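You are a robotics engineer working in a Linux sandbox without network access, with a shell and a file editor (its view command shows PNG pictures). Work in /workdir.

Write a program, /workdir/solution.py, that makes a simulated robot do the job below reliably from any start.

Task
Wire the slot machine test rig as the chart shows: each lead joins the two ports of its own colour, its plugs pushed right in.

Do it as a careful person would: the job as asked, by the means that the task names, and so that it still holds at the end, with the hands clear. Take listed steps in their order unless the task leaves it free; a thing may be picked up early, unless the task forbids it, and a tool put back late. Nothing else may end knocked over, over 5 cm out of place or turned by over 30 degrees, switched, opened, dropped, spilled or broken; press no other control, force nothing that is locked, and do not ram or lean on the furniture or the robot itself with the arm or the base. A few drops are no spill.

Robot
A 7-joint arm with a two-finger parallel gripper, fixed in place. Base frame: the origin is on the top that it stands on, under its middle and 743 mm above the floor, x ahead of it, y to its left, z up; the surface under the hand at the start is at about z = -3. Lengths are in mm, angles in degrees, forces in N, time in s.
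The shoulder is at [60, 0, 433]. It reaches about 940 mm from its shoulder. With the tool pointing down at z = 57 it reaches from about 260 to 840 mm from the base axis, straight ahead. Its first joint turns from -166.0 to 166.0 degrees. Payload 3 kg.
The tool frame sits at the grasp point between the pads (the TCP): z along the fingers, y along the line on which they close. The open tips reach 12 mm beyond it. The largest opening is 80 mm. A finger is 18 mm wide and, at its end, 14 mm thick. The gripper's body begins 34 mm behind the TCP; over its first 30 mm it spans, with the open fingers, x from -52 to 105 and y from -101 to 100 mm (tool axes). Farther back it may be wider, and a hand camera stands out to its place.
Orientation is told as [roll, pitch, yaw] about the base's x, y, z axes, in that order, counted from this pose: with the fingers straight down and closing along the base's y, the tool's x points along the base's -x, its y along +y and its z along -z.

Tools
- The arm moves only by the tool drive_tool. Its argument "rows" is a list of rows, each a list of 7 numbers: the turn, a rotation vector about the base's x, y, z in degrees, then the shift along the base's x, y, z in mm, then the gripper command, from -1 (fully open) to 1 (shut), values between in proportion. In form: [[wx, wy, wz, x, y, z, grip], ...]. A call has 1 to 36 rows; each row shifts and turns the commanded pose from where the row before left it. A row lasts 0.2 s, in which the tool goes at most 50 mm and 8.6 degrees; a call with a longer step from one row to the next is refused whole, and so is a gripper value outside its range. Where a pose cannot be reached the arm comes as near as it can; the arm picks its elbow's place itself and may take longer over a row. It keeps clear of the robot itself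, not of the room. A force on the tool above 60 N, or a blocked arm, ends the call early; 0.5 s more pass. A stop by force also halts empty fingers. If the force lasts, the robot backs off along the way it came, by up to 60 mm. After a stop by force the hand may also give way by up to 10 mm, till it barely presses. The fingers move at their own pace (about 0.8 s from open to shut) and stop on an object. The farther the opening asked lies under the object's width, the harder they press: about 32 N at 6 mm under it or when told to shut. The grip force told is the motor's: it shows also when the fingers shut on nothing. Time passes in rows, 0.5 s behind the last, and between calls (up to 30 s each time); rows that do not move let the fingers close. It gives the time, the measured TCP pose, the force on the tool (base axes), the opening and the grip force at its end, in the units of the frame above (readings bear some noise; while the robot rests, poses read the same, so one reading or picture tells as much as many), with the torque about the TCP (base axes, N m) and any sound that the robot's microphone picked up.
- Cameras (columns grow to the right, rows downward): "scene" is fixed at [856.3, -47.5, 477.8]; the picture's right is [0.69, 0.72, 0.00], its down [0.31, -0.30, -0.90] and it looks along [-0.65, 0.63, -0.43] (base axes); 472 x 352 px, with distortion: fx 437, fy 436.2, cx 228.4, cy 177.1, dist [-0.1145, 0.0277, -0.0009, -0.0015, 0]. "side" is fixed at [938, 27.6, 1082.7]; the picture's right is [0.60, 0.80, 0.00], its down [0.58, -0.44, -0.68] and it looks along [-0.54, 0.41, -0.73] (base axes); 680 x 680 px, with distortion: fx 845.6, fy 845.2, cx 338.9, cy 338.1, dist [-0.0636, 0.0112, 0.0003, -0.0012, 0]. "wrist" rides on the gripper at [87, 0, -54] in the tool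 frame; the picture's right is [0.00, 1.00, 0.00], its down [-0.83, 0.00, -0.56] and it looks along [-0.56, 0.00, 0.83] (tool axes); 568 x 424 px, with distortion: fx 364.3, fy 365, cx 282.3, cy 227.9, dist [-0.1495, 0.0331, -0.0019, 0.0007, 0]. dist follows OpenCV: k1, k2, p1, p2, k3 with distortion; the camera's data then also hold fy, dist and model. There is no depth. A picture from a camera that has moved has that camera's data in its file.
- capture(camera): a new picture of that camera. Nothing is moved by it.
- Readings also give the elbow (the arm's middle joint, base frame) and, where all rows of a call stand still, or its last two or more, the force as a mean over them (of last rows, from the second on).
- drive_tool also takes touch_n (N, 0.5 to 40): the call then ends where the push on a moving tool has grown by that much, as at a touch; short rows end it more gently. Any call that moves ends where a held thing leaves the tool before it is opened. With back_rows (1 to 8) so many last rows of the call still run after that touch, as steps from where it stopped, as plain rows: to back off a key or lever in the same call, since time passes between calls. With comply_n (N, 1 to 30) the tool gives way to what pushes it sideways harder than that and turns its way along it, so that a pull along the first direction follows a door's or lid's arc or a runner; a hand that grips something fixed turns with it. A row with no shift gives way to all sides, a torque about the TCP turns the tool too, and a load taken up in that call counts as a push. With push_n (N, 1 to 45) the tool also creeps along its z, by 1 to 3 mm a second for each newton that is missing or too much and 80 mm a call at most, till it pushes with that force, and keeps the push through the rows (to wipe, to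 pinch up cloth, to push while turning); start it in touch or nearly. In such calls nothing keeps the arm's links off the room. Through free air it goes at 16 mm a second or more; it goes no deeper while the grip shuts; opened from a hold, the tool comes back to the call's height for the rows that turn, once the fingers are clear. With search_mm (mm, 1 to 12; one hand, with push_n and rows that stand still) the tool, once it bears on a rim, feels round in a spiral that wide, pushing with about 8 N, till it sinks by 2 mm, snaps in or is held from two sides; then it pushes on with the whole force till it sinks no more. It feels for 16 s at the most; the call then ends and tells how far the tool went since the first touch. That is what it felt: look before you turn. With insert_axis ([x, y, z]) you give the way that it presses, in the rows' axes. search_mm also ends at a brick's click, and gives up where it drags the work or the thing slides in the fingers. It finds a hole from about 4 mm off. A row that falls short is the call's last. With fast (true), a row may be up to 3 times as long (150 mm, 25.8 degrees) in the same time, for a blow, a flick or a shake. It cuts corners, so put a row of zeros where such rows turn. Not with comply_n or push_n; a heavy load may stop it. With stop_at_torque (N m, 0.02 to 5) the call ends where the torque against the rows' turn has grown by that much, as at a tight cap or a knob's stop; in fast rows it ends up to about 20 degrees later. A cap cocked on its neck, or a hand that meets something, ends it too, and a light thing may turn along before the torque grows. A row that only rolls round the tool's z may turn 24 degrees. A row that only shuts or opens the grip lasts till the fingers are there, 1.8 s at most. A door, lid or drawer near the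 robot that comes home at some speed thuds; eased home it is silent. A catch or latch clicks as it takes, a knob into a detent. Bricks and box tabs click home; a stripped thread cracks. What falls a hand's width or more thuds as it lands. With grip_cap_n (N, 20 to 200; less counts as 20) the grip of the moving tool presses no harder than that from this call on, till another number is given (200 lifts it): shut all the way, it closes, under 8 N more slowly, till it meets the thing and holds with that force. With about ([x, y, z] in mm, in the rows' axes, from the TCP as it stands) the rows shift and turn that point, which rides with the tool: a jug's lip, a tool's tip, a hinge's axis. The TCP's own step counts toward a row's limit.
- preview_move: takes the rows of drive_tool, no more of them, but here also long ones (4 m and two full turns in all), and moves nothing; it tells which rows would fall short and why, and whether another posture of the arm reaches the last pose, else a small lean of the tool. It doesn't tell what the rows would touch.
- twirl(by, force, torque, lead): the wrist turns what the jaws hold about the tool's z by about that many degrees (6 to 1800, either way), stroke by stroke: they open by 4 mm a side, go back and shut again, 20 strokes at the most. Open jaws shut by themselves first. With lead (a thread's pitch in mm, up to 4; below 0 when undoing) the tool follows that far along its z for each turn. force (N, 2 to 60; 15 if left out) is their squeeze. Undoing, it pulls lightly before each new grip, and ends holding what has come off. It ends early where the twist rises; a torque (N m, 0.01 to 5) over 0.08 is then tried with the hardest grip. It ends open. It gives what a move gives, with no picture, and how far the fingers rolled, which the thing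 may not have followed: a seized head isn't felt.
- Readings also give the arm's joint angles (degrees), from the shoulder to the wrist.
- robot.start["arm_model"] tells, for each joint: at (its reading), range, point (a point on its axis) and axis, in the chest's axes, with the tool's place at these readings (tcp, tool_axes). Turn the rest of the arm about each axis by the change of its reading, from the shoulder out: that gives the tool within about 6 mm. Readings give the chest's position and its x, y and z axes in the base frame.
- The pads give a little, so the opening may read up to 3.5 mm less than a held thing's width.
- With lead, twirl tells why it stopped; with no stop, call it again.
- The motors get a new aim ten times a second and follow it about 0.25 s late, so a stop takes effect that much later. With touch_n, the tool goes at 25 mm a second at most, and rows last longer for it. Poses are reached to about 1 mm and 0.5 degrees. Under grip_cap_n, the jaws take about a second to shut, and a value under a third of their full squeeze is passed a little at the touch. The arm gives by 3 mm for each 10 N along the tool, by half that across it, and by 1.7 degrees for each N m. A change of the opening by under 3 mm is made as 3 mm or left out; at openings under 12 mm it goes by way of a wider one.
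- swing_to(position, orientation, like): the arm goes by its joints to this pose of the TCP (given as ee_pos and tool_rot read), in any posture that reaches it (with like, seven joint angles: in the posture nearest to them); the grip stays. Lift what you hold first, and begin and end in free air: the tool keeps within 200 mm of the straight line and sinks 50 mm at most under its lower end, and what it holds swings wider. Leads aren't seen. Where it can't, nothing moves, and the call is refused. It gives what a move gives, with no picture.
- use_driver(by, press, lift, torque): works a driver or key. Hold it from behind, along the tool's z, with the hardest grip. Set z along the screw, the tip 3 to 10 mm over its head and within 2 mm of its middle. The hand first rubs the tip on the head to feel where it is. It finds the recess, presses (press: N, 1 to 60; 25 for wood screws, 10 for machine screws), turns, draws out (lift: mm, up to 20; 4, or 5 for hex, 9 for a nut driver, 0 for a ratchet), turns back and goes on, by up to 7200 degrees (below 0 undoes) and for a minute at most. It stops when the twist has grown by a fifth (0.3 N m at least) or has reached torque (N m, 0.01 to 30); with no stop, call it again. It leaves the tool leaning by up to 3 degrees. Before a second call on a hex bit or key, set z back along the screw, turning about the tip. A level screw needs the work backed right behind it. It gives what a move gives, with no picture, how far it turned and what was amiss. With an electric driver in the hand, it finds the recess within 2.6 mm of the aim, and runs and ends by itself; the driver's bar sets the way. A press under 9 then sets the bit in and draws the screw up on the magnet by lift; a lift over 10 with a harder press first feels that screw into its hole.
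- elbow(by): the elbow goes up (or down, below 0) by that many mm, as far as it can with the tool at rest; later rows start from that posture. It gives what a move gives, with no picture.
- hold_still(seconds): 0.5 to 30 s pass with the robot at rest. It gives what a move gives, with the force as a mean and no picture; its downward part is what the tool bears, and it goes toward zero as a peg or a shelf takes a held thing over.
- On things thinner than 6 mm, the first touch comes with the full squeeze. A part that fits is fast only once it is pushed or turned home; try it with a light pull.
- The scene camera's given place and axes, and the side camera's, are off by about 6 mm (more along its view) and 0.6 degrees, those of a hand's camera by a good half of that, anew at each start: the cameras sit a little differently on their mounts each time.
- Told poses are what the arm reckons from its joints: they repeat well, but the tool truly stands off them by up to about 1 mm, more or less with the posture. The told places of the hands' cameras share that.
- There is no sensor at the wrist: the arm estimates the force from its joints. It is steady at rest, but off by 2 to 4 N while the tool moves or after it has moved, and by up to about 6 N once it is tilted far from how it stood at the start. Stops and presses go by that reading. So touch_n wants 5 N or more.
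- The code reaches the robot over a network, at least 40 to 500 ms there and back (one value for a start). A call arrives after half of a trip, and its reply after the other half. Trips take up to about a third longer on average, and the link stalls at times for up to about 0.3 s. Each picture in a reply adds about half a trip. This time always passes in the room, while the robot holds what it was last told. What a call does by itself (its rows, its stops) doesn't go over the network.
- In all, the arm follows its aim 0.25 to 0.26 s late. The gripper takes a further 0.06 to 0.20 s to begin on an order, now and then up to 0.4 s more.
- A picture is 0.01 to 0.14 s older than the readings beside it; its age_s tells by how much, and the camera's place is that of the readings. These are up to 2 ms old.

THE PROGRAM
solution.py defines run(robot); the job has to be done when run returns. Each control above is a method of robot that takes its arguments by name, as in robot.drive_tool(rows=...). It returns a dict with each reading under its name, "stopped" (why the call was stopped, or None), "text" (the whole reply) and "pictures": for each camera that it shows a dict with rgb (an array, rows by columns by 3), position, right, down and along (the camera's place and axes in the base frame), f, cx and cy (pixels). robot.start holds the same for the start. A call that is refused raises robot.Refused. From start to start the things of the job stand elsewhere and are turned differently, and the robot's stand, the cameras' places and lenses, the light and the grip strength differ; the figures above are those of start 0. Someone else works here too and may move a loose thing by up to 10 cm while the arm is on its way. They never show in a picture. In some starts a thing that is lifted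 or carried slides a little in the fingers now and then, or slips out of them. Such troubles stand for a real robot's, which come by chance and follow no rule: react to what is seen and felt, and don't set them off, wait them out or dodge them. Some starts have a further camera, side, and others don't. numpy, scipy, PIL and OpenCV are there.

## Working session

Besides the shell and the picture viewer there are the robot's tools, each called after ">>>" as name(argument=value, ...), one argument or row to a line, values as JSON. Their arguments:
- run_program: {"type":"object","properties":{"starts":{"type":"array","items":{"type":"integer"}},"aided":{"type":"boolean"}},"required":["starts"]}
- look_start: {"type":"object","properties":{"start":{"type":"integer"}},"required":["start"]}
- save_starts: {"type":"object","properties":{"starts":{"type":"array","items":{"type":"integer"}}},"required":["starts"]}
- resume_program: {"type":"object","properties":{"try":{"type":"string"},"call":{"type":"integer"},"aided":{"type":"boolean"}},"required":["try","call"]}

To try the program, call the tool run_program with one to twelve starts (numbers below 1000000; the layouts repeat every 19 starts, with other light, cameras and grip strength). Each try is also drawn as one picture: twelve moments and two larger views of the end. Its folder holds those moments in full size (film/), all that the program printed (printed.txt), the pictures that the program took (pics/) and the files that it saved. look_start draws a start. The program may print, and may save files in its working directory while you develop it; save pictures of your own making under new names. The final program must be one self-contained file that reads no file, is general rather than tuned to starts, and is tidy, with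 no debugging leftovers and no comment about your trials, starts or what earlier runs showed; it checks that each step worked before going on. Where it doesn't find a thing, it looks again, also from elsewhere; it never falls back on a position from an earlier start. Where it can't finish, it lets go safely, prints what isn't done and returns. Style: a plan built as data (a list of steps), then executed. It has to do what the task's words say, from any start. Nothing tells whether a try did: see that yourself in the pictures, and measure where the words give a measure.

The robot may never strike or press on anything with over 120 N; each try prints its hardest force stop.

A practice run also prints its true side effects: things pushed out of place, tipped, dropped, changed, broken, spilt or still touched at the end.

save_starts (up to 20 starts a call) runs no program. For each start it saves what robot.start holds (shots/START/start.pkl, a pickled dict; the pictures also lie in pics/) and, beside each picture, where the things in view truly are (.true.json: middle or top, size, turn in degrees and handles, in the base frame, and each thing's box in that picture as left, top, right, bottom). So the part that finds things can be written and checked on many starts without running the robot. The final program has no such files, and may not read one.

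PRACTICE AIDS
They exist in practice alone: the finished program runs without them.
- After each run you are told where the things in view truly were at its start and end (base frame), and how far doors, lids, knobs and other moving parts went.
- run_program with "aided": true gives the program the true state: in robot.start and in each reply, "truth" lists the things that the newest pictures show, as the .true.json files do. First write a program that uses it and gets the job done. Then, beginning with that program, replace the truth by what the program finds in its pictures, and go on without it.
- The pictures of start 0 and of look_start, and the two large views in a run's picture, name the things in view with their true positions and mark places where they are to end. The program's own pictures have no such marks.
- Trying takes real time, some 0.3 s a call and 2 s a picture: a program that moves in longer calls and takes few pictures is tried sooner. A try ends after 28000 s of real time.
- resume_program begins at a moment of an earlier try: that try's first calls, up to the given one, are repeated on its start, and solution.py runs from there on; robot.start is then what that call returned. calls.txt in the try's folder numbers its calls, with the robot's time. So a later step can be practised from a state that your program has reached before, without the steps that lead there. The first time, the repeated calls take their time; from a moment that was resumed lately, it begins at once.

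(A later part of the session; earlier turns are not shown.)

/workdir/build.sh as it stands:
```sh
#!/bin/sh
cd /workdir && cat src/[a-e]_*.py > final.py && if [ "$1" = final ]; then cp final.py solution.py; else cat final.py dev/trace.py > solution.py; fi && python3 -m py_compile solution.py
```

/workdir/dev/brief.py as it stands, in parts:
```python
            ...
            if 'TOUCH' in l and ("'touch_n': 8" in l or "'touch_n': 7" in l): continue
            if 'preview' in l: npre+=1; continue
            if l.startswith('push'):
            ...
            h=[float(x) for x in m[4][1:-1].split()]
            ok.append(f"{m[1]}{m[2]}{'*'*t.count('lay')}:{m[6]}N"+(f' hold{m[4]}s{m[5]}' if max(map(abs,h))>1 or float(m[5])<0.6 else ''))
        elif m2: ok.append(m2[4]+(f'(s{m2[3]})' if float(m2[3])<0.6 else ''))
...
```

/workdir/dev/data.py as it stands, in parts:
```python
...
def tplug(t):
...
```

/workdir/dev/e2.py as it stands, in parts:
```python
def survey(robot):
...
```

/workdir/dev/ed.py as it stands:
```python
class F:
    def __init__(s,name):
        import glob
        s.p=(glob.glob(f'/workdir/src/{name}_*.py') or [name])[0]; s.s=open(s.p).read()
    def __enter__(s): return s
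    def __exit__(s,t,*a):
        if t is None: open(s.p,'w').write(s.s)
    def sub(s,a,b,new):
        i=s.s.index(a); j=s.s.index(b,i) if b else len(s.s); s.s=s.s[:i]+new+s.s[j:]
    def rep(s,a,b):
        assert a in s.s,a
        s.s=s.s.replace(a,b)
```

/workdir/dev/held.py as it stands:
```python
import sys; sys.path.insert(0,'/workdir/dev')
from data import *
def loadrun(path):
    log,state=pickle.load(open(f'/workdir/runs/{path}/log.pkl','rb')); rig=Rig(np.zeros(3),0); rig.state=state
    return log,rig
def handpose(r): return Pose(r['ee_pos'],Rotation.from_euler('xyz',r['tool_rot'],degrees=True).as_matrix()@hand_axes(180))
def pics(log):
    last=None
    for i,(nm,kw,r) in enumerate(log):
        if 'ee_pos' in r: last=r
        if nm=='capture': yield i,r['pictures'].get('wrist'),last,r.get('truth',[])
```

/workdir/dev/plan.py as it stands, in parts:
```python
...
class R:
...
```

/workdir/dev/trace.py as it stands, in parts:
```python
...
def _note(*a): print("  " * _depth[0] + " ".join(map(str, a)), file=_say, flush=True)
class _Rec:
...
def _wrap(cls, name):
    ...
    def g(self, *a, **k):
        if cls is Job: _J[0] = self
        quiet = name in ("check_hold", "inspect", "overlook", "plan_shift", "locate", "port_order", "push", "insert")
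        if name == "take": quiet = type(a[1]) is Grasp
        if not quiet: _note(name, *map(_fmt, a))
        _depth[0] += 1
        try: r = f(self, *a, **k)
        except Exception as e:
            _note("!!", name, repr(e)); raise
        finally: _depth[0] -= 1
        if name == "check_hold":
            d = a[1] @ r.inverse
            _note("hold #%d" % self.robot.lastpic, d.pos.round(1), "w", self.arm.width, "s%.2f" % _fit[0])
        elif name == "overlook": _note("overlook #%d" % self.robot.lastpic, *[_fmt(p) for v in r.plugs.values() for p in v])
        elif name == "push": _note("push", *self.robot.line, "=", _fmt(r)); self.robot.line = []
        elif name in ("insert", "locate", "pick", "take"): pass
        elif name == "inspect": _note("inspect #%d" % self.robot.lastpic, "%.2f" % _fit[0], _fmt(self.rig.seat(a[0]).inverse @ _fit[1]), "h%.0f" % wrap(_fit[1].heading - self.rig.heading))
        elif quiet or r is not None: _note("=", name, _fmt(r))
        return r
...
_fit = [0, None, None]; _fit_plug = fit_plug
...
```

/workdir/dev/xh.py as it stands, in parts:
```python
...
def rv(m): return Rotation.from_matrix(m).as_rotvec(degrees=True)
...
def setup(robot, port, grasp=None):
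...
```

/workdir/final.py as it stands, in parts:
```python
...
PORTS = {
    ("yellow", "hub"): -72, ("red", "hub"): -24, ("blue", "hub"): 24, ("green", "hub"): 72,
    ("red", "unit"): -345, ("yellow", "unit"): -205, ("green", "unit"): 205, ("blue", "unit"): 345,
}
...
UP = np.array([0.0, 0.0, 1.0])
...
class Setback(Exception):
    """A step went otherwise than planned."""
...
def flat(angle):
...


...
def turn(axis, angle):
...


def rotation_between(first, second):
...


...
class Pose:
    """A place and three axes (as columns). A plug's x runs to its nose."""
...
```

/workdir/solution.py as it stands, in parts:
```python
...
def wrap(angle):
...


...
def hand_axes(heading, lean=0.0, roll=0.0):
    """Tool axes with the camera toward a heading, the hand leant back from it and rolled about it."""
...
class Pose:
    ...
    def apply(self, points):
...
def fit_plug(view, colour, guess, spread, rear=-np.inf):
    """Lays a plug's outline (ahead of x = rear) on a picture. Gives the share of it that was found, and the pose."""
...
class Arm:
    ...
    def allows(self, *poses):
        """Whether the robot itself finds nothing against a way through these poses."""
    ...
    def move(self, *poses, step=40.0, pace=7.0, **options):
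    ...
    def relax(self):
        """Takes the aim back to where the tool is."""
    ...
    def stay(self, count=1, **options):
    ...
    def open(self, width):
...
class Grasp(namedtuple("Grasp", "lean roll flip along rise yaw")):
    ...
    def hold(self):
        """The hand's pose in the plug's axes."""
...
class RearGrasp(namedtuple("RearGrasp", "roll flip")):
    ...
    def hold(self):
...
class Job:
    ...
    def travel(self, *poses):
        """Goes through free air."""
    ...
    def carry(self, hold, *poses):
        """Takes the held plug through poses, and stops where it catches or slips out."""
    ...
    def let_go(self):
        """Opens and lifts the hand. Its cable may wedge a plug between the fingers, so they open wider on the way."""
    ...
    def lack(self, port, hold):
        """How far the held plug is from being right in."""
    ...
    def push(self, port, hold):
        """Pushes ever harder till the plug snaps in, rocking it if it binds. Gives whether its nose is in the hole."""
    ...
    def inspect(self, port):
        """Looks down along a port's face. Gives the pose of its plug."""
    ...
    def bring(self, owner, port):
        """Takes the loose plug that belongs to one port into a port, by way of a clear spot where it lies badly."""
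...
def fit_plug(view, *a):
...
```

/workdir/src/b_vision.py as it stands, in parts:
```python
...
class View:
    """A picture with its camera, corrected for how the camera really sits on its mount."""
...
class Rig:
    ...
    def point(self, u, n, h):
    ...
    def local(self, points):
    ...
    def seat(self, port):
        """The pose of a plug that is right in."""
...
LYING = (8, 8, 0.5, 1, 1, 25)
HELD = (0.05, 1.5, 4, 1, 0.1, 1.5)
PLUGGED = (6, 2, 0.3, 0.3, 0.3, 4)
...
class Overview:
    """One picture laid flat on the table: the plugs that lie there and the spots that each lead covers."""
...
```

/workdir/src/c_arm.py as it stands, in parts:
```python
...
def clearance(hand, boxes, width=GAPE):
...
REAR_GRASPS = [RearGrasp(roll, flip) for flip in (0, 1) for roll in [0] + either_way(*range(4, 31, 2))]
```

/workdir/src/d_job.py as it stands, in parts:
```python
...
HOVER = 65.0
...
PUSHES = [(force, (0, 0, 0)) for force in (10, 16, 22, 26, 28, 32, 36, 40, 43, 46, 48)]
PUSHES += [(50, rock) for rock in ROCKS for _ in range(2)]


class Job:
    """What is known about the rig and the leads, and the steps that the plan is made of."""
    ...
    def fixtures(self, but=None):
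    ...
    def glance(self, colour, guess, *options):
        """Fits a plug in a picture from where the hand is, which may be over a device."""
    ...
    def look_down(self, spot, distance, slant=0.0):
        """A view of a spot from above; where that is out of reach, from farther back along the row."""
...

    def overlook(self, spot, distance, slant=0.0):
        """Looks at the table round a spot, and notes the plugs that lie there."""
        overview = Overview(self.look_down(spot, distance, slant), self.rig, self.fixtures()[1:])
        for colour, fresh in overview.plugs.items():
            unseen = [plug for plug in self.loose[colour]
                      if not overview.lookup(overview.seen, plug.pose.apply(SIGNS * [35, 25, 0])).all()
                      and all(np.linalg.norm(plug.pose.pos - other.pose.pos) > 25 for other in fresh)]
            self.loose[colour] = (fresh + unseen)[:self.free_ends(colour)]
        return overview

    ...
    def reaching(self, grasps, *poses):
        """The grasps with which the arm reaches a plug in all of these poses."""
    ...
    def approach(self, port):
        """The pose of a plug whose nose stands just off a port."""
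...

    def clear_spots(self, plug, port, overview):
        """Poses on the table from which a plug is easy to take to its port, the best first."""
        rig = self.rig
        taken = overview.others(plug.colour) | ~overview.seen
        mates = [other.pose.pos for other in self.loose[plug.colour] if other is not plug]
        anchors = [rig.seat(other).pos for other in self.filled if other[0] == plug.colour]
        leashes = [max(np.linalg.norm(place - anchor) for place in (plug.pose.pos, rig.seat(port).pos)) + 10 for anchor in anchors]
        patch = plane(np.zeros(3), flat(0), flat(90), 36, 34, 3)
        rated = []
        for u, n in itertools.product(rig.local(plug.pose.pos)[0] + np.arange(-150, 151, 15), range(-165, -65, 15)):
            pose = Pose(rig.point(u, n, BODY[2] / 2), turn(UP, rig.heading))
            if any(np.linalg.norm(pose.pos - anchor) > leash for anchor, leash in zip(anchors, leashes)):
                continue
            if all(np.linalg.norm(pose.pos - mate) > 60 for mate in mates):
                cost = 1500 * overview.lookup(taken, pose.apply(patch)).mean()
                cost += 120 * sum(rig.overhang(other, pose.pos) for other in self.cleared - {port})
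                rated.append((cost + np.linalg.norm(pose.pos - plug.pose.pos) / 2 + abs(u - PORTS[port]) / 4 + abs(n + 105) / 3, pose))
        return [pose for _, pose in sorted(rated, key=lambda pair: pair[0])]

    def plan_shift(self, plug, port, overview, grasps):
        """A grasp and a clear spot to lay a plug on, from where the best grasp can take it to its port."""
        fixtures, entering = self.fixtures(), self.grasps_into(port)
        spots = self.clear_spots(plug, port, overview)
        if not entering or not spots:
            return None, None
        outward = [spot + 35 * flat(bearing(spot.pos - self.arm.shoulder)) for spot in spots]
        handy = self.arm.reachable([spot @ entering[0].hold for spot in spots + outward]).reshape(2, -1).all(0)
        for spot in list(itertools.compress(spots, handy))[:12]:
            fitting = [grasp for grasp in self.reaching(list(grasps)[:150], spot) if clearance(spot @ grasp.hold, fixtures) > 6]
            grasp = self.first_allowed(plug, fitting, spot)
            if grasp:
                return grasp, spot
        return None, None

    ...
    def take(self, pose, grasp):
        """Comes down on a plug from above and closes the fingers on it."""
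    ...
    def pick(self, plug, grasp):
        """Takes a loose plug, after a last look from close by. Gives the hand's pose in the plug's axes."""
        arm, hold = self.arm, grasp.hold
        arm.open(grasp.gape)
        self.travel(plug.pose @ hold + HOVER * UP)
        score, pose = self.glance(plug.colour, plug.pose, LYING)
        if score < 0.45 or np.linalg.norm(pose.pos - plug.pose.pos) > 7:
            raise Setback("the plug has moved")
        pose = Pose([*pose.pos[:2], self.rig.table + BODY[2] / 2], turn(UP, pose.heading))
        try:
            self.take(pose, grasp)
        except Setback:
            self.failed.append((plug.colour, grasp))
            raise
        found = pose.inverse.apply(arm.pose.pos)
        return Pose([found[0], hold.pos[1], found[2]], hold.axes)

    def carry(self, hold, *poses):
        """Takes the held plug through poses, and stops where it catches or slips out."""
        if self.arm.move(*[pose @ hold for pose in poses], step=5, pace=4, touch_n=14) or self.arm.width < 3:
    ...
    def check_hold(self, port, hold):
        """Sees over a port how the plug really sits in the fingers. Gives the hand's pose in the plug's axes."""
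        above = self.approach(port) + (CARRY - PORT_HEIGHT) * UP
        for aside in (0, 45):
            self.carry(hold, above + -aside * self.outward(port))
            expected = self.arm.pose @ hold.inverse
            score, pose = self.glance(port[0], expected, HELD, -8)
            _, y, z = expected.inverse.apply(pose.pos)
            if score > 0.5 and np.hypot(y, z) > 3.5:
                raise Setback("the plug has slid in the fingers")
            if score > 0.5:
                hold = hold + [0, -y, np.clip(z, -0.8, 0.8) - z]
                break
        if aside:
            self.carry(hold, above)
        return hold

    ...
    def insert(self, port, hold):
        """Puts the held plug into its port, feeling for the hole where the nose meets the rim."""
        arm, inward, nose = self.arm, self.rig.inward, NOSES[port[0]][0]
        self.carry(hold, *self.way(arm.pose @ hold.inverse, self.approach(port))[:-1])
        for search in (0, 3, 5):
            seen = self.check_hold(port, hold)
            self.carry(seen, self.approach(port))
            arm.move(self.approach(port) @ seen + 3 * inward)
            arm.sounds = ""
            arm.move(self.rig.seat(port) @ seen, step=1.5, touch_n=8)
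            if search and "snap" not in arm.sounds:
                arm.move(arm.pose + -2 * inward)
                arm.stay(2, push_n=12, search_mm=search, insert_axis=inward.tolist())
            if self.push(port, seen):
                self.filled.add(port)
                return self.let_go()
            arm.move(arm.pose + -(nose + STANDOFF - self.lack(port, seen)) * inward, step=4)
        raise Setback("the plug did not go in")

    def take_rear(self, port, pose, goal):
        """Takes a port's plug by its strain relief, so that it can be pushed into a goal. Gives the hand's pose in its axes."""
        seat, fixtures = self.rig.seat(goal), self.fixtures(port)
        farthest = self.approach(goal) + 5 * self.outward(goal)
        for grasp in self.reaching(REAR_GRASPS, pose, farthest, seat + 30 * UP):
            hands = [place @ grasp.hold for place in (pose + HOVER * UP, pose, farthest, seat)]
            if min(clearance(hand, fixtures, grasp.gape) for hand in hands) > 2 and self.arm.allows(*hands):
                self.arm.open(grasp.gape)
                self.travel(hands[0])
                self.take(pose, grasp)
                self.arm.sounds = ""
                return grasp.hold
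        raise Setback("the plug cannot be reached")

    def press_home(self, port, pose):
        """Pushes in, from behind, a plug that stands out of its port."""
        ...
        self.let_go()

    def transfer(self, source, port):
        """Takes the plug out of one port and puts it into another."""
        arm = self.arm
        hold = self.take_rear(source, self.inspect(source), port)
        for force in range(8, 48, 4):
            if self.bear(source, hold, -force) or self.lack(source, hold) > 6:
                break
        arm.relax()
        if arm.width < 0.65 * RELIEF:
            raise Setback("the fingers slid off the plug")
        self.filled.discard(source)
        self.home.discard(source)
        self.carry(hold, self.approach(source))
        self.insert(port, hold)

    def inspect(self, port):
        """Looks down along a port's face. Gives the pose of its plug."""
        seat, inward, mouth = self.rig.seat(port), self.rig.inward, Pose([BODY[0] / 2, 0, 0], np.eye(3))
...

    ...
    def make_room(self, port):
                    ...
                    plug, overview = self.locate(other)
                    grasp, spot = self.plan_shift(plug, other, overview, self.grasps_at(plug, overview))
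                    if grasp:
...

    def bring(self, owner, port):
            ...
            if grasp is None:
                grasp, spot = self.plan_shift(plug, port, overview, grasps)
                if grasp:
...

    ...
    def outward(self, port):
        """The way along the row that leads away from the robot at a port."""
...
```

```bash
cd /workdir && python3 - <<'E'
import sys; sys.path.insert(0,'dev')
from plan import *
for p in ('023_start2','023_start13'):
    log,rig=loadrun(p); r=R(); r.start=log[0][2]; job=Job(r); job.rig=rig
    goal=('blue','unit'); hub=('blue','hub'); seat=rig.seat(goal); far=job.approach(goal)+5*job.outward(goal)
    for nm,pose in (('hub',rig.seat(hub)),('far',far),('appr',job.approach(goal)),('seat',seat),('up',seat+30*UP)): print(p,nm,[g.roll for g in job.reaching(REAR_GRASPS,pose) if not g.flip and g.roll<0])
    print([(g.roll,[round(clearance(pl@g.hold,job.fixtures(hub),g.gape),1) for pl in (rig.seat(hub),seat)]) for g in REAR_GRASPS if g.roll<-18 and not g.flip])
log,rig=loadrun('023_start18')
for i in range(93,110):
    nm,kw,r=log[i]
    if 'ee_pos' in r: print(i,rig.local(r['ee_pos']).round(1),(np.array(r['wrist_force'])@rig.frame.axes).round(),r['gripper_width'],r['gripper_force'],r.get('heard',''))
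E
cat > dev/slides.py <<'E'
import sys,re; sys.path.insert(0,'/workdir/dev')
from holds import *
def slides(path):
    """true plug pose in the hand at each hold picture against that at the pick"""
    log,rig=loadrun(path); last=None; seen=None; ref=None
    for i,(nm,kw,r) in enumerate(log):
        if 'ee_pos' in r:
            if r['gripper_force']>10 and ref is None and seen is not None and nm=='drive_tool' and not np.any(np.array(kw['rows'])[:,:6]): ref=handpose(r)
            if r['gripper_force']<5: ref=None
            last=r
        if nm=='capture' and last:
            hand=handpose(last); ts=[tplug(t) for t in r.get('truth',[]) if 'plug' in t['name']]
            if not ts: continue
            if ref is None: seen=ts; continue
            if last['gripper_width']<15: continue
            P=lambda t:Pose(t[1],turn(UP,t[2])@turn(flat(90),90-t[3]['tilt']))
            t0=min(seen,key=lambda t:np.linalg.norm(t[1]-ref.pos)); t=min(ts,key=lambda t:np.linalg.norm(t[1]-hand.pos))
            e=hand@ref.inverse@P(t0); yield rig,i,View(r['pictures']['wrist'],rig.mount),hand,t[0],e,P(t)
if __name__=='__main__':
  for p in sys.argv[1:]:
    print(p, *['| %d %s %s %d'%(i,c[0],(e.inverse@t).pos.round()[::2],rotation_between(np.eye(3),(e.inverse@t).axes)[1].round()) for rig,i,v,hand,c,e,t in slides(p)])
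E
python3 dev/slides.py 023_start2 023_start13 023_start18 023_start6
```

```text
023_start2 hub [-4, -6, -8, -10, -12, -14, -16, -18, -20, -22, -24, -26, -28]
023_start2 far []
023_start2 appr [-28, -30]
023_start2 seat [-24, -26, -28, -30]
023_start2 up [-20, -22, -24, -26, -28, -30]
[(-20, [np.float64(18.7), np.float64(20.7)]), (-22, [np.float64(17.5), np.float64(18.8)]), (-24, [np.float64(15.0), np.float64(16.2)]), (-26, [np.float64(14.8), np.float64(15.4)]), (-28, [np.float64(13.5), np.float64(15.5)]), (-30, [np.float64(12.0), np.float64(14.0)])]
023_start13 hub [-4, -6, -8, -10, -12, -14, -16, -18, -20, -22, -24, -26]
023_start13 far [-28, -30]
023_start13 appr [-24, -26, -28, -30]
023_start13 seat [-22, -24, -26, -28, -30]
023_start13 up [-18, -20, -22, -24, -26, -28, -30]
[(-20, [np.float64(18.7), np.float64(20.7)]), (-22, [np.float64(17.5), np.float64(18.8)]), (-24, [np.float64(15.0), np.float64(16.2)]), (-26, [np.float64(14.8), np.float64(15.0)]), (-28, [np.float64(13.5), np.float64(15.0)]), (-30, [np.float64(12.0), np.float64(14.0)])]
93 [ 22.5 -45.8  34.6] [1. 3. 1.] 18.6 0.1 
94 [ 22.3 -43.5  34.7] [ 1. -1. -1.] 14.6 0.0 
95 [ 22.6 -43.7  34.5] [-1. -3.  0.] 7.8 20.9 
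96 [ 22.6 -43.7  34.5] [-1. -3.  0.] 7.8 21.0 
97 [ 23.1 -43.7  34.4] [-1.  4.  0.] 7.8 21.2 
98 [ 23.1 -43.8  34.4] [-1. 10.  0.] 7.8 20.9 
99 [ 23.5 -43.9  34. ] [-3. 14.  2.] 7.8 20.6 
100 [ 23.5 -43.9  33.9] [-1. 16.  1.] 7.8 21.4 
101 [ 23.6 -44.   33.8] [ 0. 22.  1.] 7.8 20.9 
102 [ 23.5 -44.5  33.4] [-1. 24.  0.] 7.8 20.6 
103 [ 23.1 -47.3  33.7] [ 0. 24.  1.] 7.0 20.9 
104 [ 23.5 -50.4  33.2] [-1. 25.  0.] 6.2 20.9 
105 [ 23.5 -50.7  33.7] [0. 1. 0.] 5.9 21.1 
106 [ 23.5 -50.8  33.3] [ 1. 11. -0.] 5.9 21.1 
107 [ 22.7 -51.3  37.1] [ 0. -0. -3.] 5.9 20.9 
108 [ 23.6 -54.4  37.5] [ 1. -3. -1.] 5.1 21.1 
109 [ 23.2 -55.   35.1] [ 3.  3. -3.] 5.1 21.2 
023_start2 | 76 b [0. 1.] 0 | 114 y [-0.  0.] 0 | 143 g [0. 1.] 0 | 172 y [-1.  1.] 0 | 201 g [-0.  1.] 0 | 255 r [2. 0.] 0 | 277 r [-1.  1.] 0 | 306 r [2. 1.] 0
023_start13 | 72 b [-0.  1.] 0 | 110 g [-1. -0.] 0 | 139 y [-0. -0.] 0 | 167 g [1. 0.] 0 | 178 g [ 1. -0.] 1 | 200 g [-1.  1.] 0 | 251 r [0. 0.] 0 | 281 y [ 0. -0.] 0 | 310 r [ 1. -1.] -2
023_start18 | 70 b [0. 1.] 0 | 195 b [-0. -1.] 1 | 218 b [ 0. -0.] -1 | 262 g [0. 0.] 0 | 308 g [ 0. -0.] 0 | 358 r [-1.  1.] 0 | 380 r [1. 0.] 0 | 410 y [-0.  0.] 0 | 441 y [0. 0.] 0 | 472 r [-1. -0.] 0 | 502 b [2. 0.] 0 | 528 b [-0. -1.] -2 | 554 b [-0. -0.] -2 | 577 b [-1.  1.] -2 | 600 b [-1. -0.] -2 | 623 b [ 1. -1.] -5
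023_start6 | 53 y [ 0. -1.] -2 | 83 g [-1.  0.] 0 | 112 y [ 0. -0.] 0 | 158 g [-0.  0.] 0 | 189 r [ 0. -1.] -4 | 219 b [0. 1.] 1 | 248 r [-0.  1.] 0 | 279 b [-0.  0.] 0
```

```bash
cd /workdir && cat > dev/x7.py <<'E'
def run(robot):
    port = ('blue', 'unit'); hub = ('blue', 'hub')
    job = setup(robot, port); arm = job.arm; rig = job.rig; n = rig.inward
    def report(tag, hold):
        r = robot.capture(camera='wrist'); v = View(r['pictures']['wrist'], rig.mount); e = arm.pose @ hold.inverse
        sc, pose = fit_plug(v, 'blue', e, (0.3, 2, 3, 5, 3, 3)); d = e.inverse @ pose
        t = min([t for t in r['truth'] if 'plug' in t['name']], key=lambda t: np.linalg.norm(t['centre'] - e.pos))
        P('  ', tag, 'w', arm.width, round(sc, 2), d.pos.round(1), rv(d.axes).round(1), 'true', e.inverse.apply(t['centre']).round(1), 'tall', t['foot_top_z'][1] - t['foot_top_z'][0], t['tilt'], round(wrap(t['yaw']+90-e.heading)))
    line = []
    def flush(tag): P(tag, *line, 'w', arm.width); line.clear()
    def bear(p, hold, *a):
        r = Job.bear(job, p, hold, *a); line.append('%.0f:%.1f%s' % (-arm.force @ n, job.lack(p, hold), arm.reading.get('heard', ''))); return r
    job.bear = bear
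    try:
        S = rig.seat(port)
        for roll in range(-8, -35, -2):
            for along in (-8, -26):
                axes = hand_axes(0, 0, roll); hold = Pose([along, 0, 0] - 5 * axes[:, 2], axes)
                line.append(f'{roll},{along}:' + ''.join('+' if arm.allows(rig.seat(hub) @ hold + 60 * UP, p @ hold) else '-' for p in (rig.seat(hub), S, job.approach(port), job.approach(port) + 4 * job.outward(port))))
            if '++++' in line[-1]: break
        flush('reach')
        job.bring(port, hub); flush('in')
        for along, r2, goal in ((-8, -28, hub), (-26, max(roll, -28), port)):
            axes = hand_axes(0, 0, r2); hold = Pose([along, 0, 0] - 5 * axes[:, 2], axes); hand = rig.seat(hub) @ hold
            P('==', along, r2)
            arm.open(31); job.travel(hand + -60 * hand.axes[:, 2]); arm.move(hand, step=4, touch_n=8); arm.move(hand); arm.grip, arm.squeeze = 1.0, 200; arm.stay(2)
            P(arm.reading['joint angles'])
            most = 0.8 * arm.reading['gripper_force']
            for k in range(30):
                job.bear(hub, hold, -min(8 + 4 * k, most), axes[:, 2] * (k > 3) * (3 + k // 10) * (1 if k // 2 % 2 else -1))
                if job.lack(hub, hold) > 6: break
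            arm.relax(); flush('pull')
            if along == -8: arm.squeeze = 20
            job.carry(hold, job.approach(hub), job.approach(hub) + 28 * UP); report('out', hold)
            job.carry(hold, job.approach(port) + 28 * UP); report('far', hold)
            if goal == hub: job.carry(hold, job.approach(hub) + 28 * UP); report('back', hold)
            job.carry(hold, job.approach(goal)); S = rig.seat(goal)
            arm.move(job.approach(goal) @ hold + 3 * n); arm.sounds = ''; P(arm.reading['joint angles'])
            arm.move(S @ hold, step=1.5, touch_n=8); arm.squeeze = 200
            job.push(goal, hold); flush('push')
            arm.open(31); arm.move(arm.pose + -30 * hand.axes[:, 2], step=5)
        job.let_go(); P('inspect', job.inspect(port).pos - S.pos)
    except Setback as e: flush(''); P(e, arm.width, arm.reading['stopped'])
E
cat src/[a-e]_*.py dev/xh.py dev/x7.py > solution.py; python3 -m py_compile solution.py
```

```text
(no output)
```

>>> run_program(
  starts=[2,13,18],
  aided=true,
)

```text
start 2: the program ran to its end; ended at 76 s after 134 calls; force stops 0; side effects: none; picture: runs/024_start2/film.png
truly, at the start (base frame, mm): red lead middle [341.0, -388.0, 0.0]; red plug middle [557.0, -393.0, 4.0], turned -59.0 degrees; red plug middle [132.0, -312.0, 4.0], turned 47.0 degrees; yellow lead middle [345.0, -333.0, 0.0]; yellow plug middle [396.0, -266.0, 4.0], turned 6.0 degrees; yellow plug middle [288.0, -260.0, 4.0], turned 3.0 degrees; green lead middle [631.0, -358.0, 3.0]; green plug middle [555.0, -306.0, 5.0], turned 14.0 degrees; green plug middle [699.0, -278.0, 4.0], turned -15.0 degrees; blue lead middle [668.0, -348.0, 0.0]; blue plug middle [511.0, -257.0, 4.0], turned 5.0 degrees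; blue plug middle [827.0, -253.0, 4.0], turned -8.0 degrees; salami baguette middle [-81.0, -282.0, 20.0], turned 5.0 degrees
truly, at the end (base frame, mm): red lead middle [341.0, -388.0, 0.0]; red plug middle [557.0, -394.0, 4.0], turned -59.0 degrees; red plug middle [132.0, -312.0, 4.0], turned 47.0 degrees; yellow lead middle [345.0, -333.0, 0.0]; yellow plug middle [396.0, -266.0, 4.0], turned 6.0 degrees; yellow plug middle [288.0, -260.0, 4.0], turned 3.0 degrees; green lead middle [628.0, -360.0, 0.0]; green plug middle [555.0, -306.0, 4.0], turned 13.0 degrees; green plug middle [693.0, -280.0, 4.0], turned -13.0 degrees; blue lead middle [645.0, -359.0, 3.0]; blue plug middle [510.0, -257.0, 4.0], turned 4.0 degrees; blue plug middle [696.0, -270.0, 19.0], turned 52.0 degrees; wiring chart middle [609.0, 97.0, 130.0], turned -12.0 degrees

start 13: the program ran to its end; ended at 174 s after 181 calls; force stops 0; side effects: none; picture: runs/024_start13/film.png
truly, at the start (base frame, mm): red lead middle [449.0, 292.0, -3.0]; red plug middle [308.0, 393.0, 3.0], turned 102.0 degrees; red plug middle [386.0, 137.0, 3.0], turned 122.0 degrees; yellow lead middle [391.0, 298.0, -1.0]; yellow plug middle [316.0, 337.0, 3.0], turned 98.0 degrees; yellow plug middle [326.0, 271.0, 3.0], turned 69.0 degrees; green lead middle [418.0, 543.0, -1.0]; green plug middle [344.0, 528.0, 3.0], turned 43.0 degrees; green plug middle [378.0, 631.0, 3.0], turned 60.0 degrees; blue lead middle [473.0, 513.0, -3.0]; blue plug middle [304.0, 451.0, 3.0], turned 48.0 degrees; blue plug middle [482.0, 688.0, 3.0], turned 48.0 degrees; wiring chart middle [-34.0, 463.0, 128.0], turned 90.0 degrees
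truly, at the end (base frame, mm): red lead middle [452.0, 280.0, -4.0]; red plug middle [308.0, 391.0, 3.0], turned 95.0 degrees; red plug middle [387.0, 135.0, 3.0], turned 115.0 degrees; yellow lead middle [391.0, 298.0, -1.0]; yellow plug middle [316.0, 337.0, 3.0], turned 98.0 degrees; yellow plug middle [326.0, 271.0, 3.0], turned 69.0 degrees; green lead middle [419.0, 545.0, -1.0]; green plug middle [344.0, 529.0, 3.0], turned 45.0 degrees; green plug middle [378.0, 631.0, 3.0], turned 60.0 degrees; blue lead middle [415.0, 465.0, 1.0]; blue plug middle [324.0, 463.0, 3.0], turned 31.0 degrees; blue plug middle [297.0, 474.0, 21.0], turned 112.0 degrees; wiring chart middle [-34.0, 463.0, 128.0], turned 90.0 degrees

start 18: the program ran to its end; ended at 256 s after 179 calls; force stops 0; side effects: none; picture: runs/024_start18/film.png
truly, at the start (base frame, mm): red lead middle [262.0, -410.0, -4.0]; red plug middle [384.0, -346.0, 1.0], turned 23.0 degrees; red plug middle [97.0, -289.0, 1.0], turned 36.0 degrees; yellow lead middle [342.0, -442.0, 0.0]; yellow plug middle [377.0, -380.0, 2.0], turned 20.0 degrees; yellow plug middle [285.0, -365.0, 1.0], turned 8.0 degrees; green lead middle [622.0, -415.0, -3.0]; green plug middle [524.0, -386.0, 1.0], turned 39.0 degrees; green plug middle [703.0, -332.0, 1.0], turned -32.0 degrees; blue lead middle [547.0, -464.0, -4.0]; blue plug middle [503.0, -326.0, 1.0], turned -51.0 degrees; blue plug middle [729.0, -444.0, 1.0], turned -55.0 degrees; wiring chart middle [602.0, -5.0, 126.0], turned 6.0 degrees
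truly, at the end (base frame, mm): red lead middle [262.0, -410.0, -4.0]; red plug middle [384.0, -346.0, 1.0], turned 23.0 degrees; red plug middle [97.0, -289.0, 1.0], turned 36.0 degrees; yellow lead middle [342.0, -442.0, 0.0]; yellow plug middle [377.0, -380.0, 2.0], turned 20.0 degrees; yellow plug middle [285.0, -365.0, 1.0], turned 8.0 degrees; green lead middle [624.0, -415.0, -3.0]; green plug middle [524.0, -385.0, 1.0], turned 41.0 degrees; green plug middle [703.0, -331.0, 1.0], turned -30.0 degrees; blue lead middle [646.0, -415.0, -2.0]; blue plug middle [492.0, -321.0, 1.0], turned 7.0 degrees; blue plug middle [795.0, -316.0, 20.0], turned -8.0 degrees; wiring chart middle [602.0, -5.0, 126.0], turned 6.0 degrees
```

```bash
cd /workdir; for s in 2 13 18; do echo == $s; cat runs/024_start$s/say.txt | tr -s ' ' | cut -c1-400; done
```

```text
== 2
reach -8,-8:+--- -8,-26:+--- -10,-8:+--- -10,-26:+--- -12,-8:+--- -12,-26:+--- -14,-8:+--- -14,-26:+--- -16,-8:+--- -16,-26:+--- -18,-8:+--- -18,-26:+--- -20,-8:++-- -20,-26:+--- -22,-8:+++- -22,-26:++-- -24,-8:++++ -24,-26:+++- -26,-8:++++ -26,-26:++++ w 79.9
 w 32.8
the plug has moved 32.8 None
== 13
reach -8,-8:+--- -8,-26:+--- -10,-8:+--- -10,-26:+--- -12,-8:+--- -12,-26:+--- -14,-8:+--- -14,-26:+--- -16,-8:+--- -16,-26:+--- -18,-8:++-- -18,-26:+--- -20,-8:+++- -20,-26:++-- -22,-8:++++ -22,-26:+++- -24,-8:++++ -24,-26:++++ w 79.9
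in 6:4.9 10:3.9 12:0.1snap 18:-0.0 26:-0.0 w 44.0
== -8 -28
[76.1, 46.5, -9.0, 118.0, 137.4, 16.1, -54.9]
pull -5:-0.5 -9:0.7 -9:3.1 -0:10.8pop w 21.9
 out w 22.4 0.66 [-0.3 -0.1 -1.1] [-0.1 -0.1 1.5] true [-2.8 -0.4 -0.5] tall 14.0 90 0
 far w 21.3 0.59 [-0.3 -0.5 -0.9] [-11.9 0.2 3.2] true [-2. -1.2 -0.1] tall 18.0 90 0
 back w 21.3 0.72 [-0.3 -0.9 -1.1] [-15.1 -0.1 2.5] true [-2.5 -0.5 -0.3] tall 17.0 90 0
[73.6, 46.7, -7.9, 117.3, 136.6, 15.7, -55.8]
push 7:6.6 12:6.7 21:6.7 25:6.7 w 20.8
== -26 -24
[70.8, 46.5, -4.6, 115.9, 127.6, 10.4, -48.0]
pull -3:2.1 1:6.1 w 0.0
 w 0.0
the plug caught on something or slipped out 0.0 None
== 18
reach -8,-8:++-- -8,-26:+--- -10,-8:++++ -10,-26:++-- -12,-8:++++ -12,-26:+++- -14,-8:++++ -14,-26:++++ w 79.9
in 5:6.7 9:5.3 15:5.1 20:2.8 21:0.0snap w 44.6
== -8 -28
[-84.8, 67.7, 48.1, 131.0, 38.3, -31.2, -9.3]
pull -7:0.2 -8:0.3 -14:0.4 -18:0.6 -15:0.6 -17:0.6 -16:0.9 -12:1.9 -17:2.4 -13:2.3 -17:2.5 -18:3.1 -14:3.8 -15:3.8 -16:4.0 -16:4.1 -15:4.5 -17:4.4 -2:13.2pop w 22.1
 out w 22.1 0.53 [ 0.1 -0. 0.7] [-2.2 0.6 3. ] true [-1.3 0.3 -0. ] tall 16.0 89 0
 far w 21.6 0.56 [-0. 0.2 2.4] [-7.6 0.3 2. ] true [-1.5 0.7 2.2] tall 17.0 90 0
 back w 21.6 0.59 [0.1 0.9 2.1] [-6.9 -0.2 2.8] true [-2.7 0.5 1.4] tall 17.0 90 0
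[-84.7, 67.0, 47.8, 129.5, 40.6, -28.7, -11.6]
push 4:6.9 10:6.8 18:6.9 24:6.8 w 21.6
== -26 -14
[-45.4, 47.4, 15.2, 123.9, 62.1, -4.7, -3.4]
pull -3:1.3 -2:4.9 -1:7.8 w 20.0
 out w 20.0 0.39 [-0.5 1.8 4.2] [-2.9 -8.6 4.3] true [-9.2 -0.3 -1.2] tall 18.0 93 0
 far w 20.0 0.46 [ 0.1 0.1 -0.3] [-8.4 11.8 -2.8] true [-8.7 -0.4 -1.2] tall 18.0 93 0
[-17.8, 87.8, -18.7, 38.9, 31.8, 43.5, 57.4]
push 5:-0.2 12:-0.3 18:-0.4 24:-0.6 w 19.4
 w 31.6
the port is empty 31.6 None
```

```bash
cd /workdir && PYTHONPATH=dev python3 - <<'E'
from ed import F
with F('b') as f:
    f.rep("HELD = (", "TAKEN = (4, 1.5, 0.05, 0.1, 0.1, 1.5)\nHELD = (")
with F('d') as f:
    f.sub("    def take_rear(", "    def press_home(", '''    def take_rear(self, port, pose, goal):
        """Takes a port's plug by its strain relief, so that it can be pushed into a goal. Gives the hand's pose in its axes."""
        fixtures = self.fixtures(port)
        places = (pose + HOVER * UP, pose, self.approach(goal) + 4 * self.outward(goal), self.rig.seat(goal))
        for grasp in REAR_GRASPS:
            hands = [place @ grasp.hold for place in places]
            if min(clearance(hand, fixtures, grasp.gape) for hand in hands) > 2 and self.arm.allows(*hands):
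                self.arm.open(grasp.gape)
                self.travel(hands[0])
                self.take(pose, grasp)
                self.arm.sounds = ""
                return grasp.hold
        raise Setback("the plug cannot be reached")

''')
    f.sub("    def transfer(", "    def inspect(", '''    def transfer(self, source, port):
        """Waggles the plug out of one port, pulling no harder than the fingers hold, and puts it into another."""
        arm = self.arm
        hold = self.take_rear(source, self.inspect(source), port)
        width, most = arm.width, min(0.8 * arm.reading["gripper_force"], 30)
        for force, rock in PULLS:
            if self.bear(source, hold, -min(force, most), rock * hold.axes[:, 2]) or self.lack(source, hold) > 7:
                break
        arm.relax()
        if "pop" not in arm.sounds and (self.lack(source, hold) < 7 or arm.width < width - 1):
            raise Setback("the plug did not come out")
        self.filled.discard(source)
        self.home.discard(source)
        self.carry(hold, self.approach(source))
        self.insert(port, hold)

''')
    f.rep('''for _ in range(2)]
''', '''for _ in range(2)]
PULLS = [(force, 0) for force in (8, 12, 16, 20, 24)]
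PULLS += [(30, side * rock) for rock in (3, 3, 4, 4, 4, 5, 5, 5, 6, 6) for side in (1, 1, -1, -1)]
''')
    f.rep('''        found = pose.inverse.apply(arm.pose.pos)
        return Pose([found[0], hold.pos[1], found[2]], hold.axes)
''', '''        found = pose.inverse.apply(arm.pose.pos)
        hold = Pose([found[0], hold.pos[1], found[2]], hold.axes)
        score, pose = self.glance(plug.colour, arm.pose @ hold.inverse, TAKEN, -8)
        return Pose([pose.inverse.apply(arm.pose.pos)[0], *hold.pos[1:]], hold.axes) if score > 0.5 else hold
''')
    f.rep("hold = hold + [0, -y, np.clip(z, -0.8, 0.8) - z]", "hold = hold + [0, -y, -z * (abs(z) > 1.3)]")
    f.rep('''        for search in (0, 3, 5):
            seen = self.check_hold(port, hold)
''', '''        for search, trust in ((0, 1), (3, 0), (5, 0.5)):
            seen = self.check_hold(port, hold)
            seen = seen + (1 - trust) * (hold.pos - seen.pos) * UP
''')
    f.sub("    def clear_spots(", "        anchors =", '''    def clear_spots(self, plug, port):
        """Poses on the table from which a plug is easy to take to its port, the best first."""
        rig = self.rig
        start = rig.local(plug.pose.pos)[0]
        overview = self.survey(rig.point(start + np.clip(PORTS[port] - start, -90, 90), -110, 0), 330)
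        taken = overview.others(plug.colour) | ~overview.seen
        others = [other.pose.pos for plugs in self.loose.values() for other in plugs if other is not plug]
''')
    f.rep("rig.local(plug.pose.pos)[0] + np.arange(-150, 151, 15)", "start + np.arange(-180, 181, 15)")
    f.rep("if all(np.linalg.norm(pose.pos - mate) > 60 for mate in mates):", "if all(np.linalg.norm(pose.pos - other) > 52 for other in others):")
    f.rep("def plan_shift(self, plug, port, overview, grasps):", "def plan_shift(self, plug, port, grasps):")
    f.rep('''        spots = self.clear_spots(plug, port, overview)
        if not entering or not spots:
''', '''        spots = self.clear_spots(plug, port) if entering and grasps else []
        if not spots:
''')
    f.rep("self.plan_shift(plug, other, overview, self", "self.plan_shift(plug, other, self")
    f.rep("self.plan_shift(plug, port, overview, grasps)", "self.plan_shift(plug, port, grasps)")
    f.rep('''    def overlook(self''', '''    def survey(self, spot, distance, slant=0.0):
        return Overview(self.look_down(spot, distance, slant), self.rig, self.fixtures()[1:])

    def overlook(self''')
    f.rep("overview = Overview(self.look_down(spot, distance, slant), self.rig, self.fixtures()[1:])", "overview = self.survey(spot, distance, slant)")
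    f.rep("spot + 35 * flat(", "spot + 28 * flat(")
with F('dev/trace.py') as f:
    f.rep('''        elif name in ("insert", "locate", "pick", "take"): pass''', '''        elif name == "pick": _note("ref x%.1f s%.2f" % (r.pos[0] - a[1].along, _fit[0]))\n        elif name in ("insert", "locate", "pick", "take"): pass''')
    f.rep('''        if name == "take": quiet''', '''        if name in ("insert", "recover") and self.robot.line: _note("pull", *self.robot.line); self.robot.line = []\n        if name == "take": quiet''')
with F('dev/brief.py') as f:
    f.rep("            if 'preview' in l", "            if l.startswith('ref'):\n                if abs(float(l.split()[1][1:]))>2 or float(l.split()[2][1:])<0.5: out[-1]+=' '+l\n                continue\n            if l.startswith('pull'): l='pull %d steps max %s %s'%(len(l.split())-1,min(int(x.split(':')[0]) for x in l.split()[1:]),l.split()[-1])\n            if 'preview' in l")
    f.rep("(f' hold{m[4]}s{m[5]}' if", "(f' hold{m[4]}s{m[5]}'+''.join(re.findall(r' ref \\S+ \\S+',t)) if")
E
./build.sh
```

```text
(no output)
```

>>> run_program(
  starts=[2,13,18,1,3,4],
  aided=true,
)

```text
start 2: the program ran to its end; ended at 556 s after 600 calls; force stops 0; side effects: none; picture: runs/025_start2/film.png
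truly, at the start (base frame, mm): red lead middle [341.0, -388.0, 0.0]; red plug middle [557.0, -393.0, 4.0], turned -59.0 degrees; red plug middle [132.0, -312.0, 4.0], turned 47.0 degrees; yellow lead middle [345.0, -333.0, 0.0]; yellow plug middle [396.0, -266.0, 4.0], turned 6.0 degrees; yellow plug middle [288.0, -260.0, 4.0], turned 3.0 degrees; green lead middle [631.0, -358.0, 3.0]; green plug middle [555.0, -306.0, 5.0], turned 14.0 degrees; green plug middle [699.0, -278.0, 4.0], turned -15.0 degrees; blue lead middle [668.0, -348.0, 0.0]; blue plug middle [511.0, -257.0, 4.0], turned 5.0 degrees; blue plug middle [827.0, -253.0, 4.0], turned -8.0 degrees; salami baguette middle [-81.0, -282.0, 20.0], turned 5.0 degrees
truly, at the end (base frame, mm): red lead middle [330.0, -301.0, 11.0]; red plug middle [490.0, -221.0, 27.0], turned -1.0 degrees; red plug middle [169.0, -219.0, 29.0], turned 0.0 degrees; yellow lead middle [375.0, -284.0, 23.0]; yellow plug middle [442.0, -219.0, 28.0], turned -1.0 degrees; yellow plug middle [309.0, -218.0, 28.0], turned 0.0 degrees; green lead middle [652.0, -285.0, 19.0]; green plug middle [586.0, -219.0, 27.0], turned 0.0 degrees; green plug middle [719.0, -220.0, 27.0], turned 0.0 degrees; blue lead middle [579.0, -331.0, 8.0]; blue plug middle [505.0, -264.0, 4.0], turned -6.0 degrees; blue plug middle [540.0, -222.0, 27.0], turned 3.0 degrees; salami baguette middle [-81.0, -282.0, 20.0], turned 5.0 degrees; serving board middle [-81.0, -237.0, 3.0], turned 0.0 degrees; courgette baguette middle [-80.0, -190.0, 20.0], turned -3.0 degrees
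Not done: blue plug at the unit

start 13: the program ran to its end; ended at 475 s after 408 calls; force stops 0; side effects: none; picture: runs/025_start13/film.png
truly, at the start (base frame, mm): red lead middle [449.0, 292.0, -3.0]; red plug middle [308.0, 393.0, 3.0], turned 102.0 degrees; red plug middle [386.0, 137.0, 3.0], turned 122.0 degrees; yellow lead middle [391.0, 298.0, -1.0]; yellow plug middle [316.0, 337.0, 3.0], turned 98.0 degrees; yellow plug middle [326.0, 271.0, 3.0], turned 69.0 degrees; green lead middle [418.0, 543.0, -1.0]; green plug middle [344.0, 528.0, 3.0], turned 43.0 degrees; green plug middle [378.0, 631.0, 3.0], turned 60.0 degrees; blue lead middle [473.0, 513.0, -3.0]; blue plug middle [304.0, 451.0, 3.0], turned 48.0 degrees; blue plug middle [482.0, 688.0, 3.0], turned 48.0 degrees; wiring chart middle [-34.0, 463.0, 128.0], turned 90.0 degrees
truly, at the end (base frame, mm): red lead middle [338.0, 238.0, 7.0]; red plug middle [284.0, 414.0, 26.0], turned 81.0 degrees; red plug middle [232.0, 97.0, 26.0], turned 81.0 degrees; yellow lead middle [328.0, 290.0, 20.0]; yellow plug middle [274.0, 367.0, 26.0], turned 81.0 degrees; yellow plug middle [253.0, 236.0, 26.0], turned 81.0 degrees; green lead middle [374.0, 565.0, 19.0]; green plug middle [298.0, 509.0, 25.0], turned 81.0 degrees; green plug middle [319.0, 640.0, 26.0], turned 80.0 degrees; blue lead middle [404.0, 614.0, 7.0]; blue plug middle [292.0, 462.0, 26.0], turned 81.0 degrees; blue plug middle [344.0, 778.0, 25.0], turned 80.0 degrees; salami baguette middle [255.0, -160.0, 19.0], turned 86.0 degrees; courgette baguette middle [164.0, -145.0, 19.0], turned 78.0 degrees; serving board middle [211.0, -152.0, 2.0], turned 81.0 degrees
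All eight plugs are in.

start 18: the program ran to its end; ended at 1311 s after 952 calls; force stops 0; side effects: none; picture: runs/025_start18/film.png
truly, at the start (base frame, mm): red lead middle [262.0, -410.0, -4.0]; red plug middle [384.0, -346.0, 1.0], turned 23.0 degrees; red plug middle [97.0, -289.0, 1.0], turned 36.0 degrees; yellow lead middle [342.0, -442.0, 0.0]; yellow plug middle [377.0, -380.0, 2.0], turned 20.0 degrees; yellow plug middle [285.0, -365.0, 1.0], turned 8.0 degrees; green lead middle [622.0, -415.0, -3.0]; green plug middle [524.0, -386.0, 1.0], turned 39.0 degrees; green plug middle [703.0, -332.0, 1.0], turned -32.0 degrees; blue lead middle [547.0, -464.0, -4.0]; blue plug middle [503.0, -326.0, 1.0], turned -51.0 degrees; blue plug middle [729.0, -444.0, 1.0], turned -55.0 degrees; wiring chart middle [602.0, -5.0, 126.0], turned 6.0 degrees
truly, at the end (base frame, mm): red lead middle [257.0, -348.0, 5.0]; red plug middle [429.0, -278.0, 24.0], turned -5.0 degrees; red plug middle [109.0, -252.0, 24.0], turned -4.0 degrees; yellow lead middle [309.0, -333.0, 19.0]; yellow plug middle [381.0, -273.0, 24.0], turned -5.0 degrees; yellow plug middle [249.0, -262.0, 24.0], turned -4.0 degrees; green lead middle [583.0, -355.0, 13.0]; green plug middle [525.0, -285.0, 24.0], turned -4.0 degrees; green plug middle [657.0, -296.0, 24.0], turned -5.0 degrees; blue lead middle [638.0, -377.0, 17.0]; blue plug middle [795.0, -310.0, 24.0], turned -9.0 degrees; blue plug middle [477.0, -283.0, 25.0], turned -4.0 degrees; salami baguette middle [-145.0, -295.0, 17.0], turned 0.0 degrees; serving board middle [-142.0, -251.0, 0.0], turned -5.0 degrees; courgette baguette middle [-138.0, -204.0, 17.0], turned -8.0 degrees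; white pizza box inner wall middle [-289.0, -228.0, -5.0], turned to 0.0 degrees (shut 90.0, open 0.0)
truly, parts that move: white pizza box inner wall turns from 90 (shut) to 0 (open) degrees: 0 at the start, 0 to 0 on the way, 0 at the end
All eight plugs are in.

start 1: the program ran to its end; ended at 1120 s after 803 calls; force stops 0; side effects: none; picture: runs/025_start1/film.png
truly, at the start (base frame, mm): red lead middle [331.0, -329.0, -3.0]; red plug middle [516.0, -217.0, 2.0], turned -34.0 degrees; red plug middle [197.0, -279.0, 2.0], turned -24.0 degrees; yellow lead middle [281.0, -278.0, -2.0]; yellow plug middle [361.0, -218.0, 2.0], turned -35.0 degrees; yellow plug middle [246.0, -206.0, 2.0], turned -15.0 degrees; green lead middle [722.0, -234.0, 4.0]; green plug middle [669.0, -167.0, 2.0], turned 4.0 degrees; green plug middle [759.0, -170.0, 5.0], turned 0.0 degrees; blue lead middle [730.0, -205.0, -2.0]; blue plug middle [551.0, -134.0, 2.0], turned 35.0 degrees; blue plug middle [857.0, -84.0, 2.0], turned 3.0 degrees; wiring chart middle [367.0, 202.0, 128.0], turned 13.0 degrees
truly, at the end (base frame, mm): red lead middle [356.0, -237.0, 6.0]; red plug middle [492.0, -123.0, 25.0], turned 11.0 degrees; red plug middle [177.0, -184.0, 25.0], turned 11.0 degrees; yellow lead middle [393.0, -208.0, 18.0]; yellow plug middle [445.0, -131.0, 25.0], turned 11.0 degrees; yellow plug middle [315.0, -156.0, 25.0], turned 11.0 degrees; green lead middle [671.0, -146.0, 18.0]; green plug middle [587.0, -103.0, 25.0], turned 12.0 degrees; green plug middle [717.0, -78.0, 25.0], turned 11.0 degrees; blue lead middle [751.0, -155.0, 9.0]; blue plug middle [796.0, -118.0, 7.0], turned 74.0 degrees; blue plug middle [785.0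, -45.0, 2.0], turned 4.0 degrees; salami baguette middle [-56.0, -295.0, 18.0], turned 16.0 degrees; serving board middle [-64.0, -251.0, 1.0], turned 11.0 degrees; courgette baguette middle [-73.0, -205.0, 18.0], turned 8.0 degrees
Not done: blue plug at the hub, blue plug at the unit

start 3: the program ran to its end; ended at 413 s after 355 calls; force stops 0; side effects: none; picture: runs/025_start3/film.png
truly, at the start (base frame, mm): red lead middle [225.0, -477.0, -1.0]; red plug middle [337.0, -381.0, 4.0], turned 19.0 degrees; red plug middle [77.0, -369.0, 4.0], turned 17.0 degrees; yellow lead middle [233.0, -439.0, 0.0]; yellow plug middle [292.0, -369.0, 4.0], turned 1.0 degrees; yellow plug middle [157.0, -375.0, 4.0], turned 19.0 degrees; green lead middle [515.0, -474.0, 0.0]; green plug middle [448.0, -410.0, 4.0], turned 8.0 degrees; green plug middle [583.0, -404.0, 4.0], turned -11.0 degrees; blue lead middle [508.0, -507.0, 0.0]; blue plug middle [386.0, -377.0, 4.0], turned -13.0 degrees; blue plug middle [651.0, -446.0, 4.0], turned 6.0 degrees
truly, at the end (base frame, mm): red lead middle [191.0, -371.0, 8.0]; red plug middle [368.0, -321.0, 27.0], turned -12.0 degrees; red plug middle [54.0, -256.0, 26.0], turned -12.0 degrees; yellow lead middle [243.0, -361.0, 21.0]; yellow plug middle [322.0, -310.0, 27.0], turned -12.0 degrees; yellow plug middle [192.0, -283.0, 27.0], turned -12.0 degrees; green lead middle [515.0, -417.0, 21.0]; green plug middle [463.0, -339.0, 27.0], turned -12.0 degrees; green plug middle [593.0, -367.0, 27.0], turned -12.0 degrees; blue lead middle [559.0, -448.0, 9.0]; blue plug middle [415.0, -331.0, 27.0], turned -12.0 degrees; blue plug middle [729.0, -397.0, 27.0], turned -12.0 degrees; salami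 baguette middle [-204.0, -267.0, 20.0], turned -7.0 degrees; serving board middle [-195.0, -223.0, 3.0], turned -12.0 degrees; courgette baguette middle [-185.0, -177.0, 20.0], turned -15.0 degrees
All eight plugs are in.

start 4: the program ran to its end; ended at 677 s after 577 calls; force stops 0; side effects: none; picture: runs/025_start4/film.png
truly, at the start (base frame, mm): red lead middle [236.0, -449.0, -8.0]; red plug middle [379.0, -368.0, -2.0], turned 8.0 degrees; red plug middle [114.0, -343.0, -2.0], turned -26.0 degrees; yellow lead middle [275.0, -347.0, -6.0]; yellow plug middle [301.0, -271.0, -2.0], turned 30.0 degrees; yellow plug middle [202.0, -294.0, -2.0], turned 17.0 degrees; green lead middle [613.0, -409.0, -6.0]; green plug middle [561.0, -335.0, -2.0], turned 2.0 degrees; green plug middle [675.0, -344.0, -2.0], turned -8.0 degrees; blue lead middle [609.0, -433.0, -7.0]; blue plug middle [466.0, -363.0, -2.0], turned -32.0 degrees; blue plug middle [779.0, -352.0, -2.0], turned -2.0 degrees
truly, at the end (base frame, mm): red lead middle [267.0, -346.0, 3.0]; red plug middle [430.0, -270.0, 21.0], turned -4.0 degrees; red plug middle [110.0, -249.0, 21.0], turned -4.0 degrees; yellow lead middle [311.0, -326.0, 15.0]; yellow plug middle [383.0, -265.0, 21.0], turned -4.0 degrees; yellow plug middle [250.0, -256.0, 21.0], turned -4.0 degrees; green lead middle [588.0, -345.0, 16.0]; green plug middle [527.0, -275.0, 21.0], turned -3.0 degrees; green plug middle [659.0, -283.0, 22.0], turned -4.0 degrees; blue lead middle [444.0, -415.0, -2.0]; blue plug middle [445.0, -365.0, -2.0], turned -87.0 degrees; blue plug middle [479.0, -273.0, 21.0], turned -3.0 degrees; salami baguette middle [-144.0, -297.0, 14.0], turned 1.0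 degrees; serving board middle [-141.0, -252.0, -3.0], turned -4.0 degrees; courgette baguette middle [-138.0, -205.0, 14.0], turned -7.0 degrees
Not done: blue plug at the unit
```

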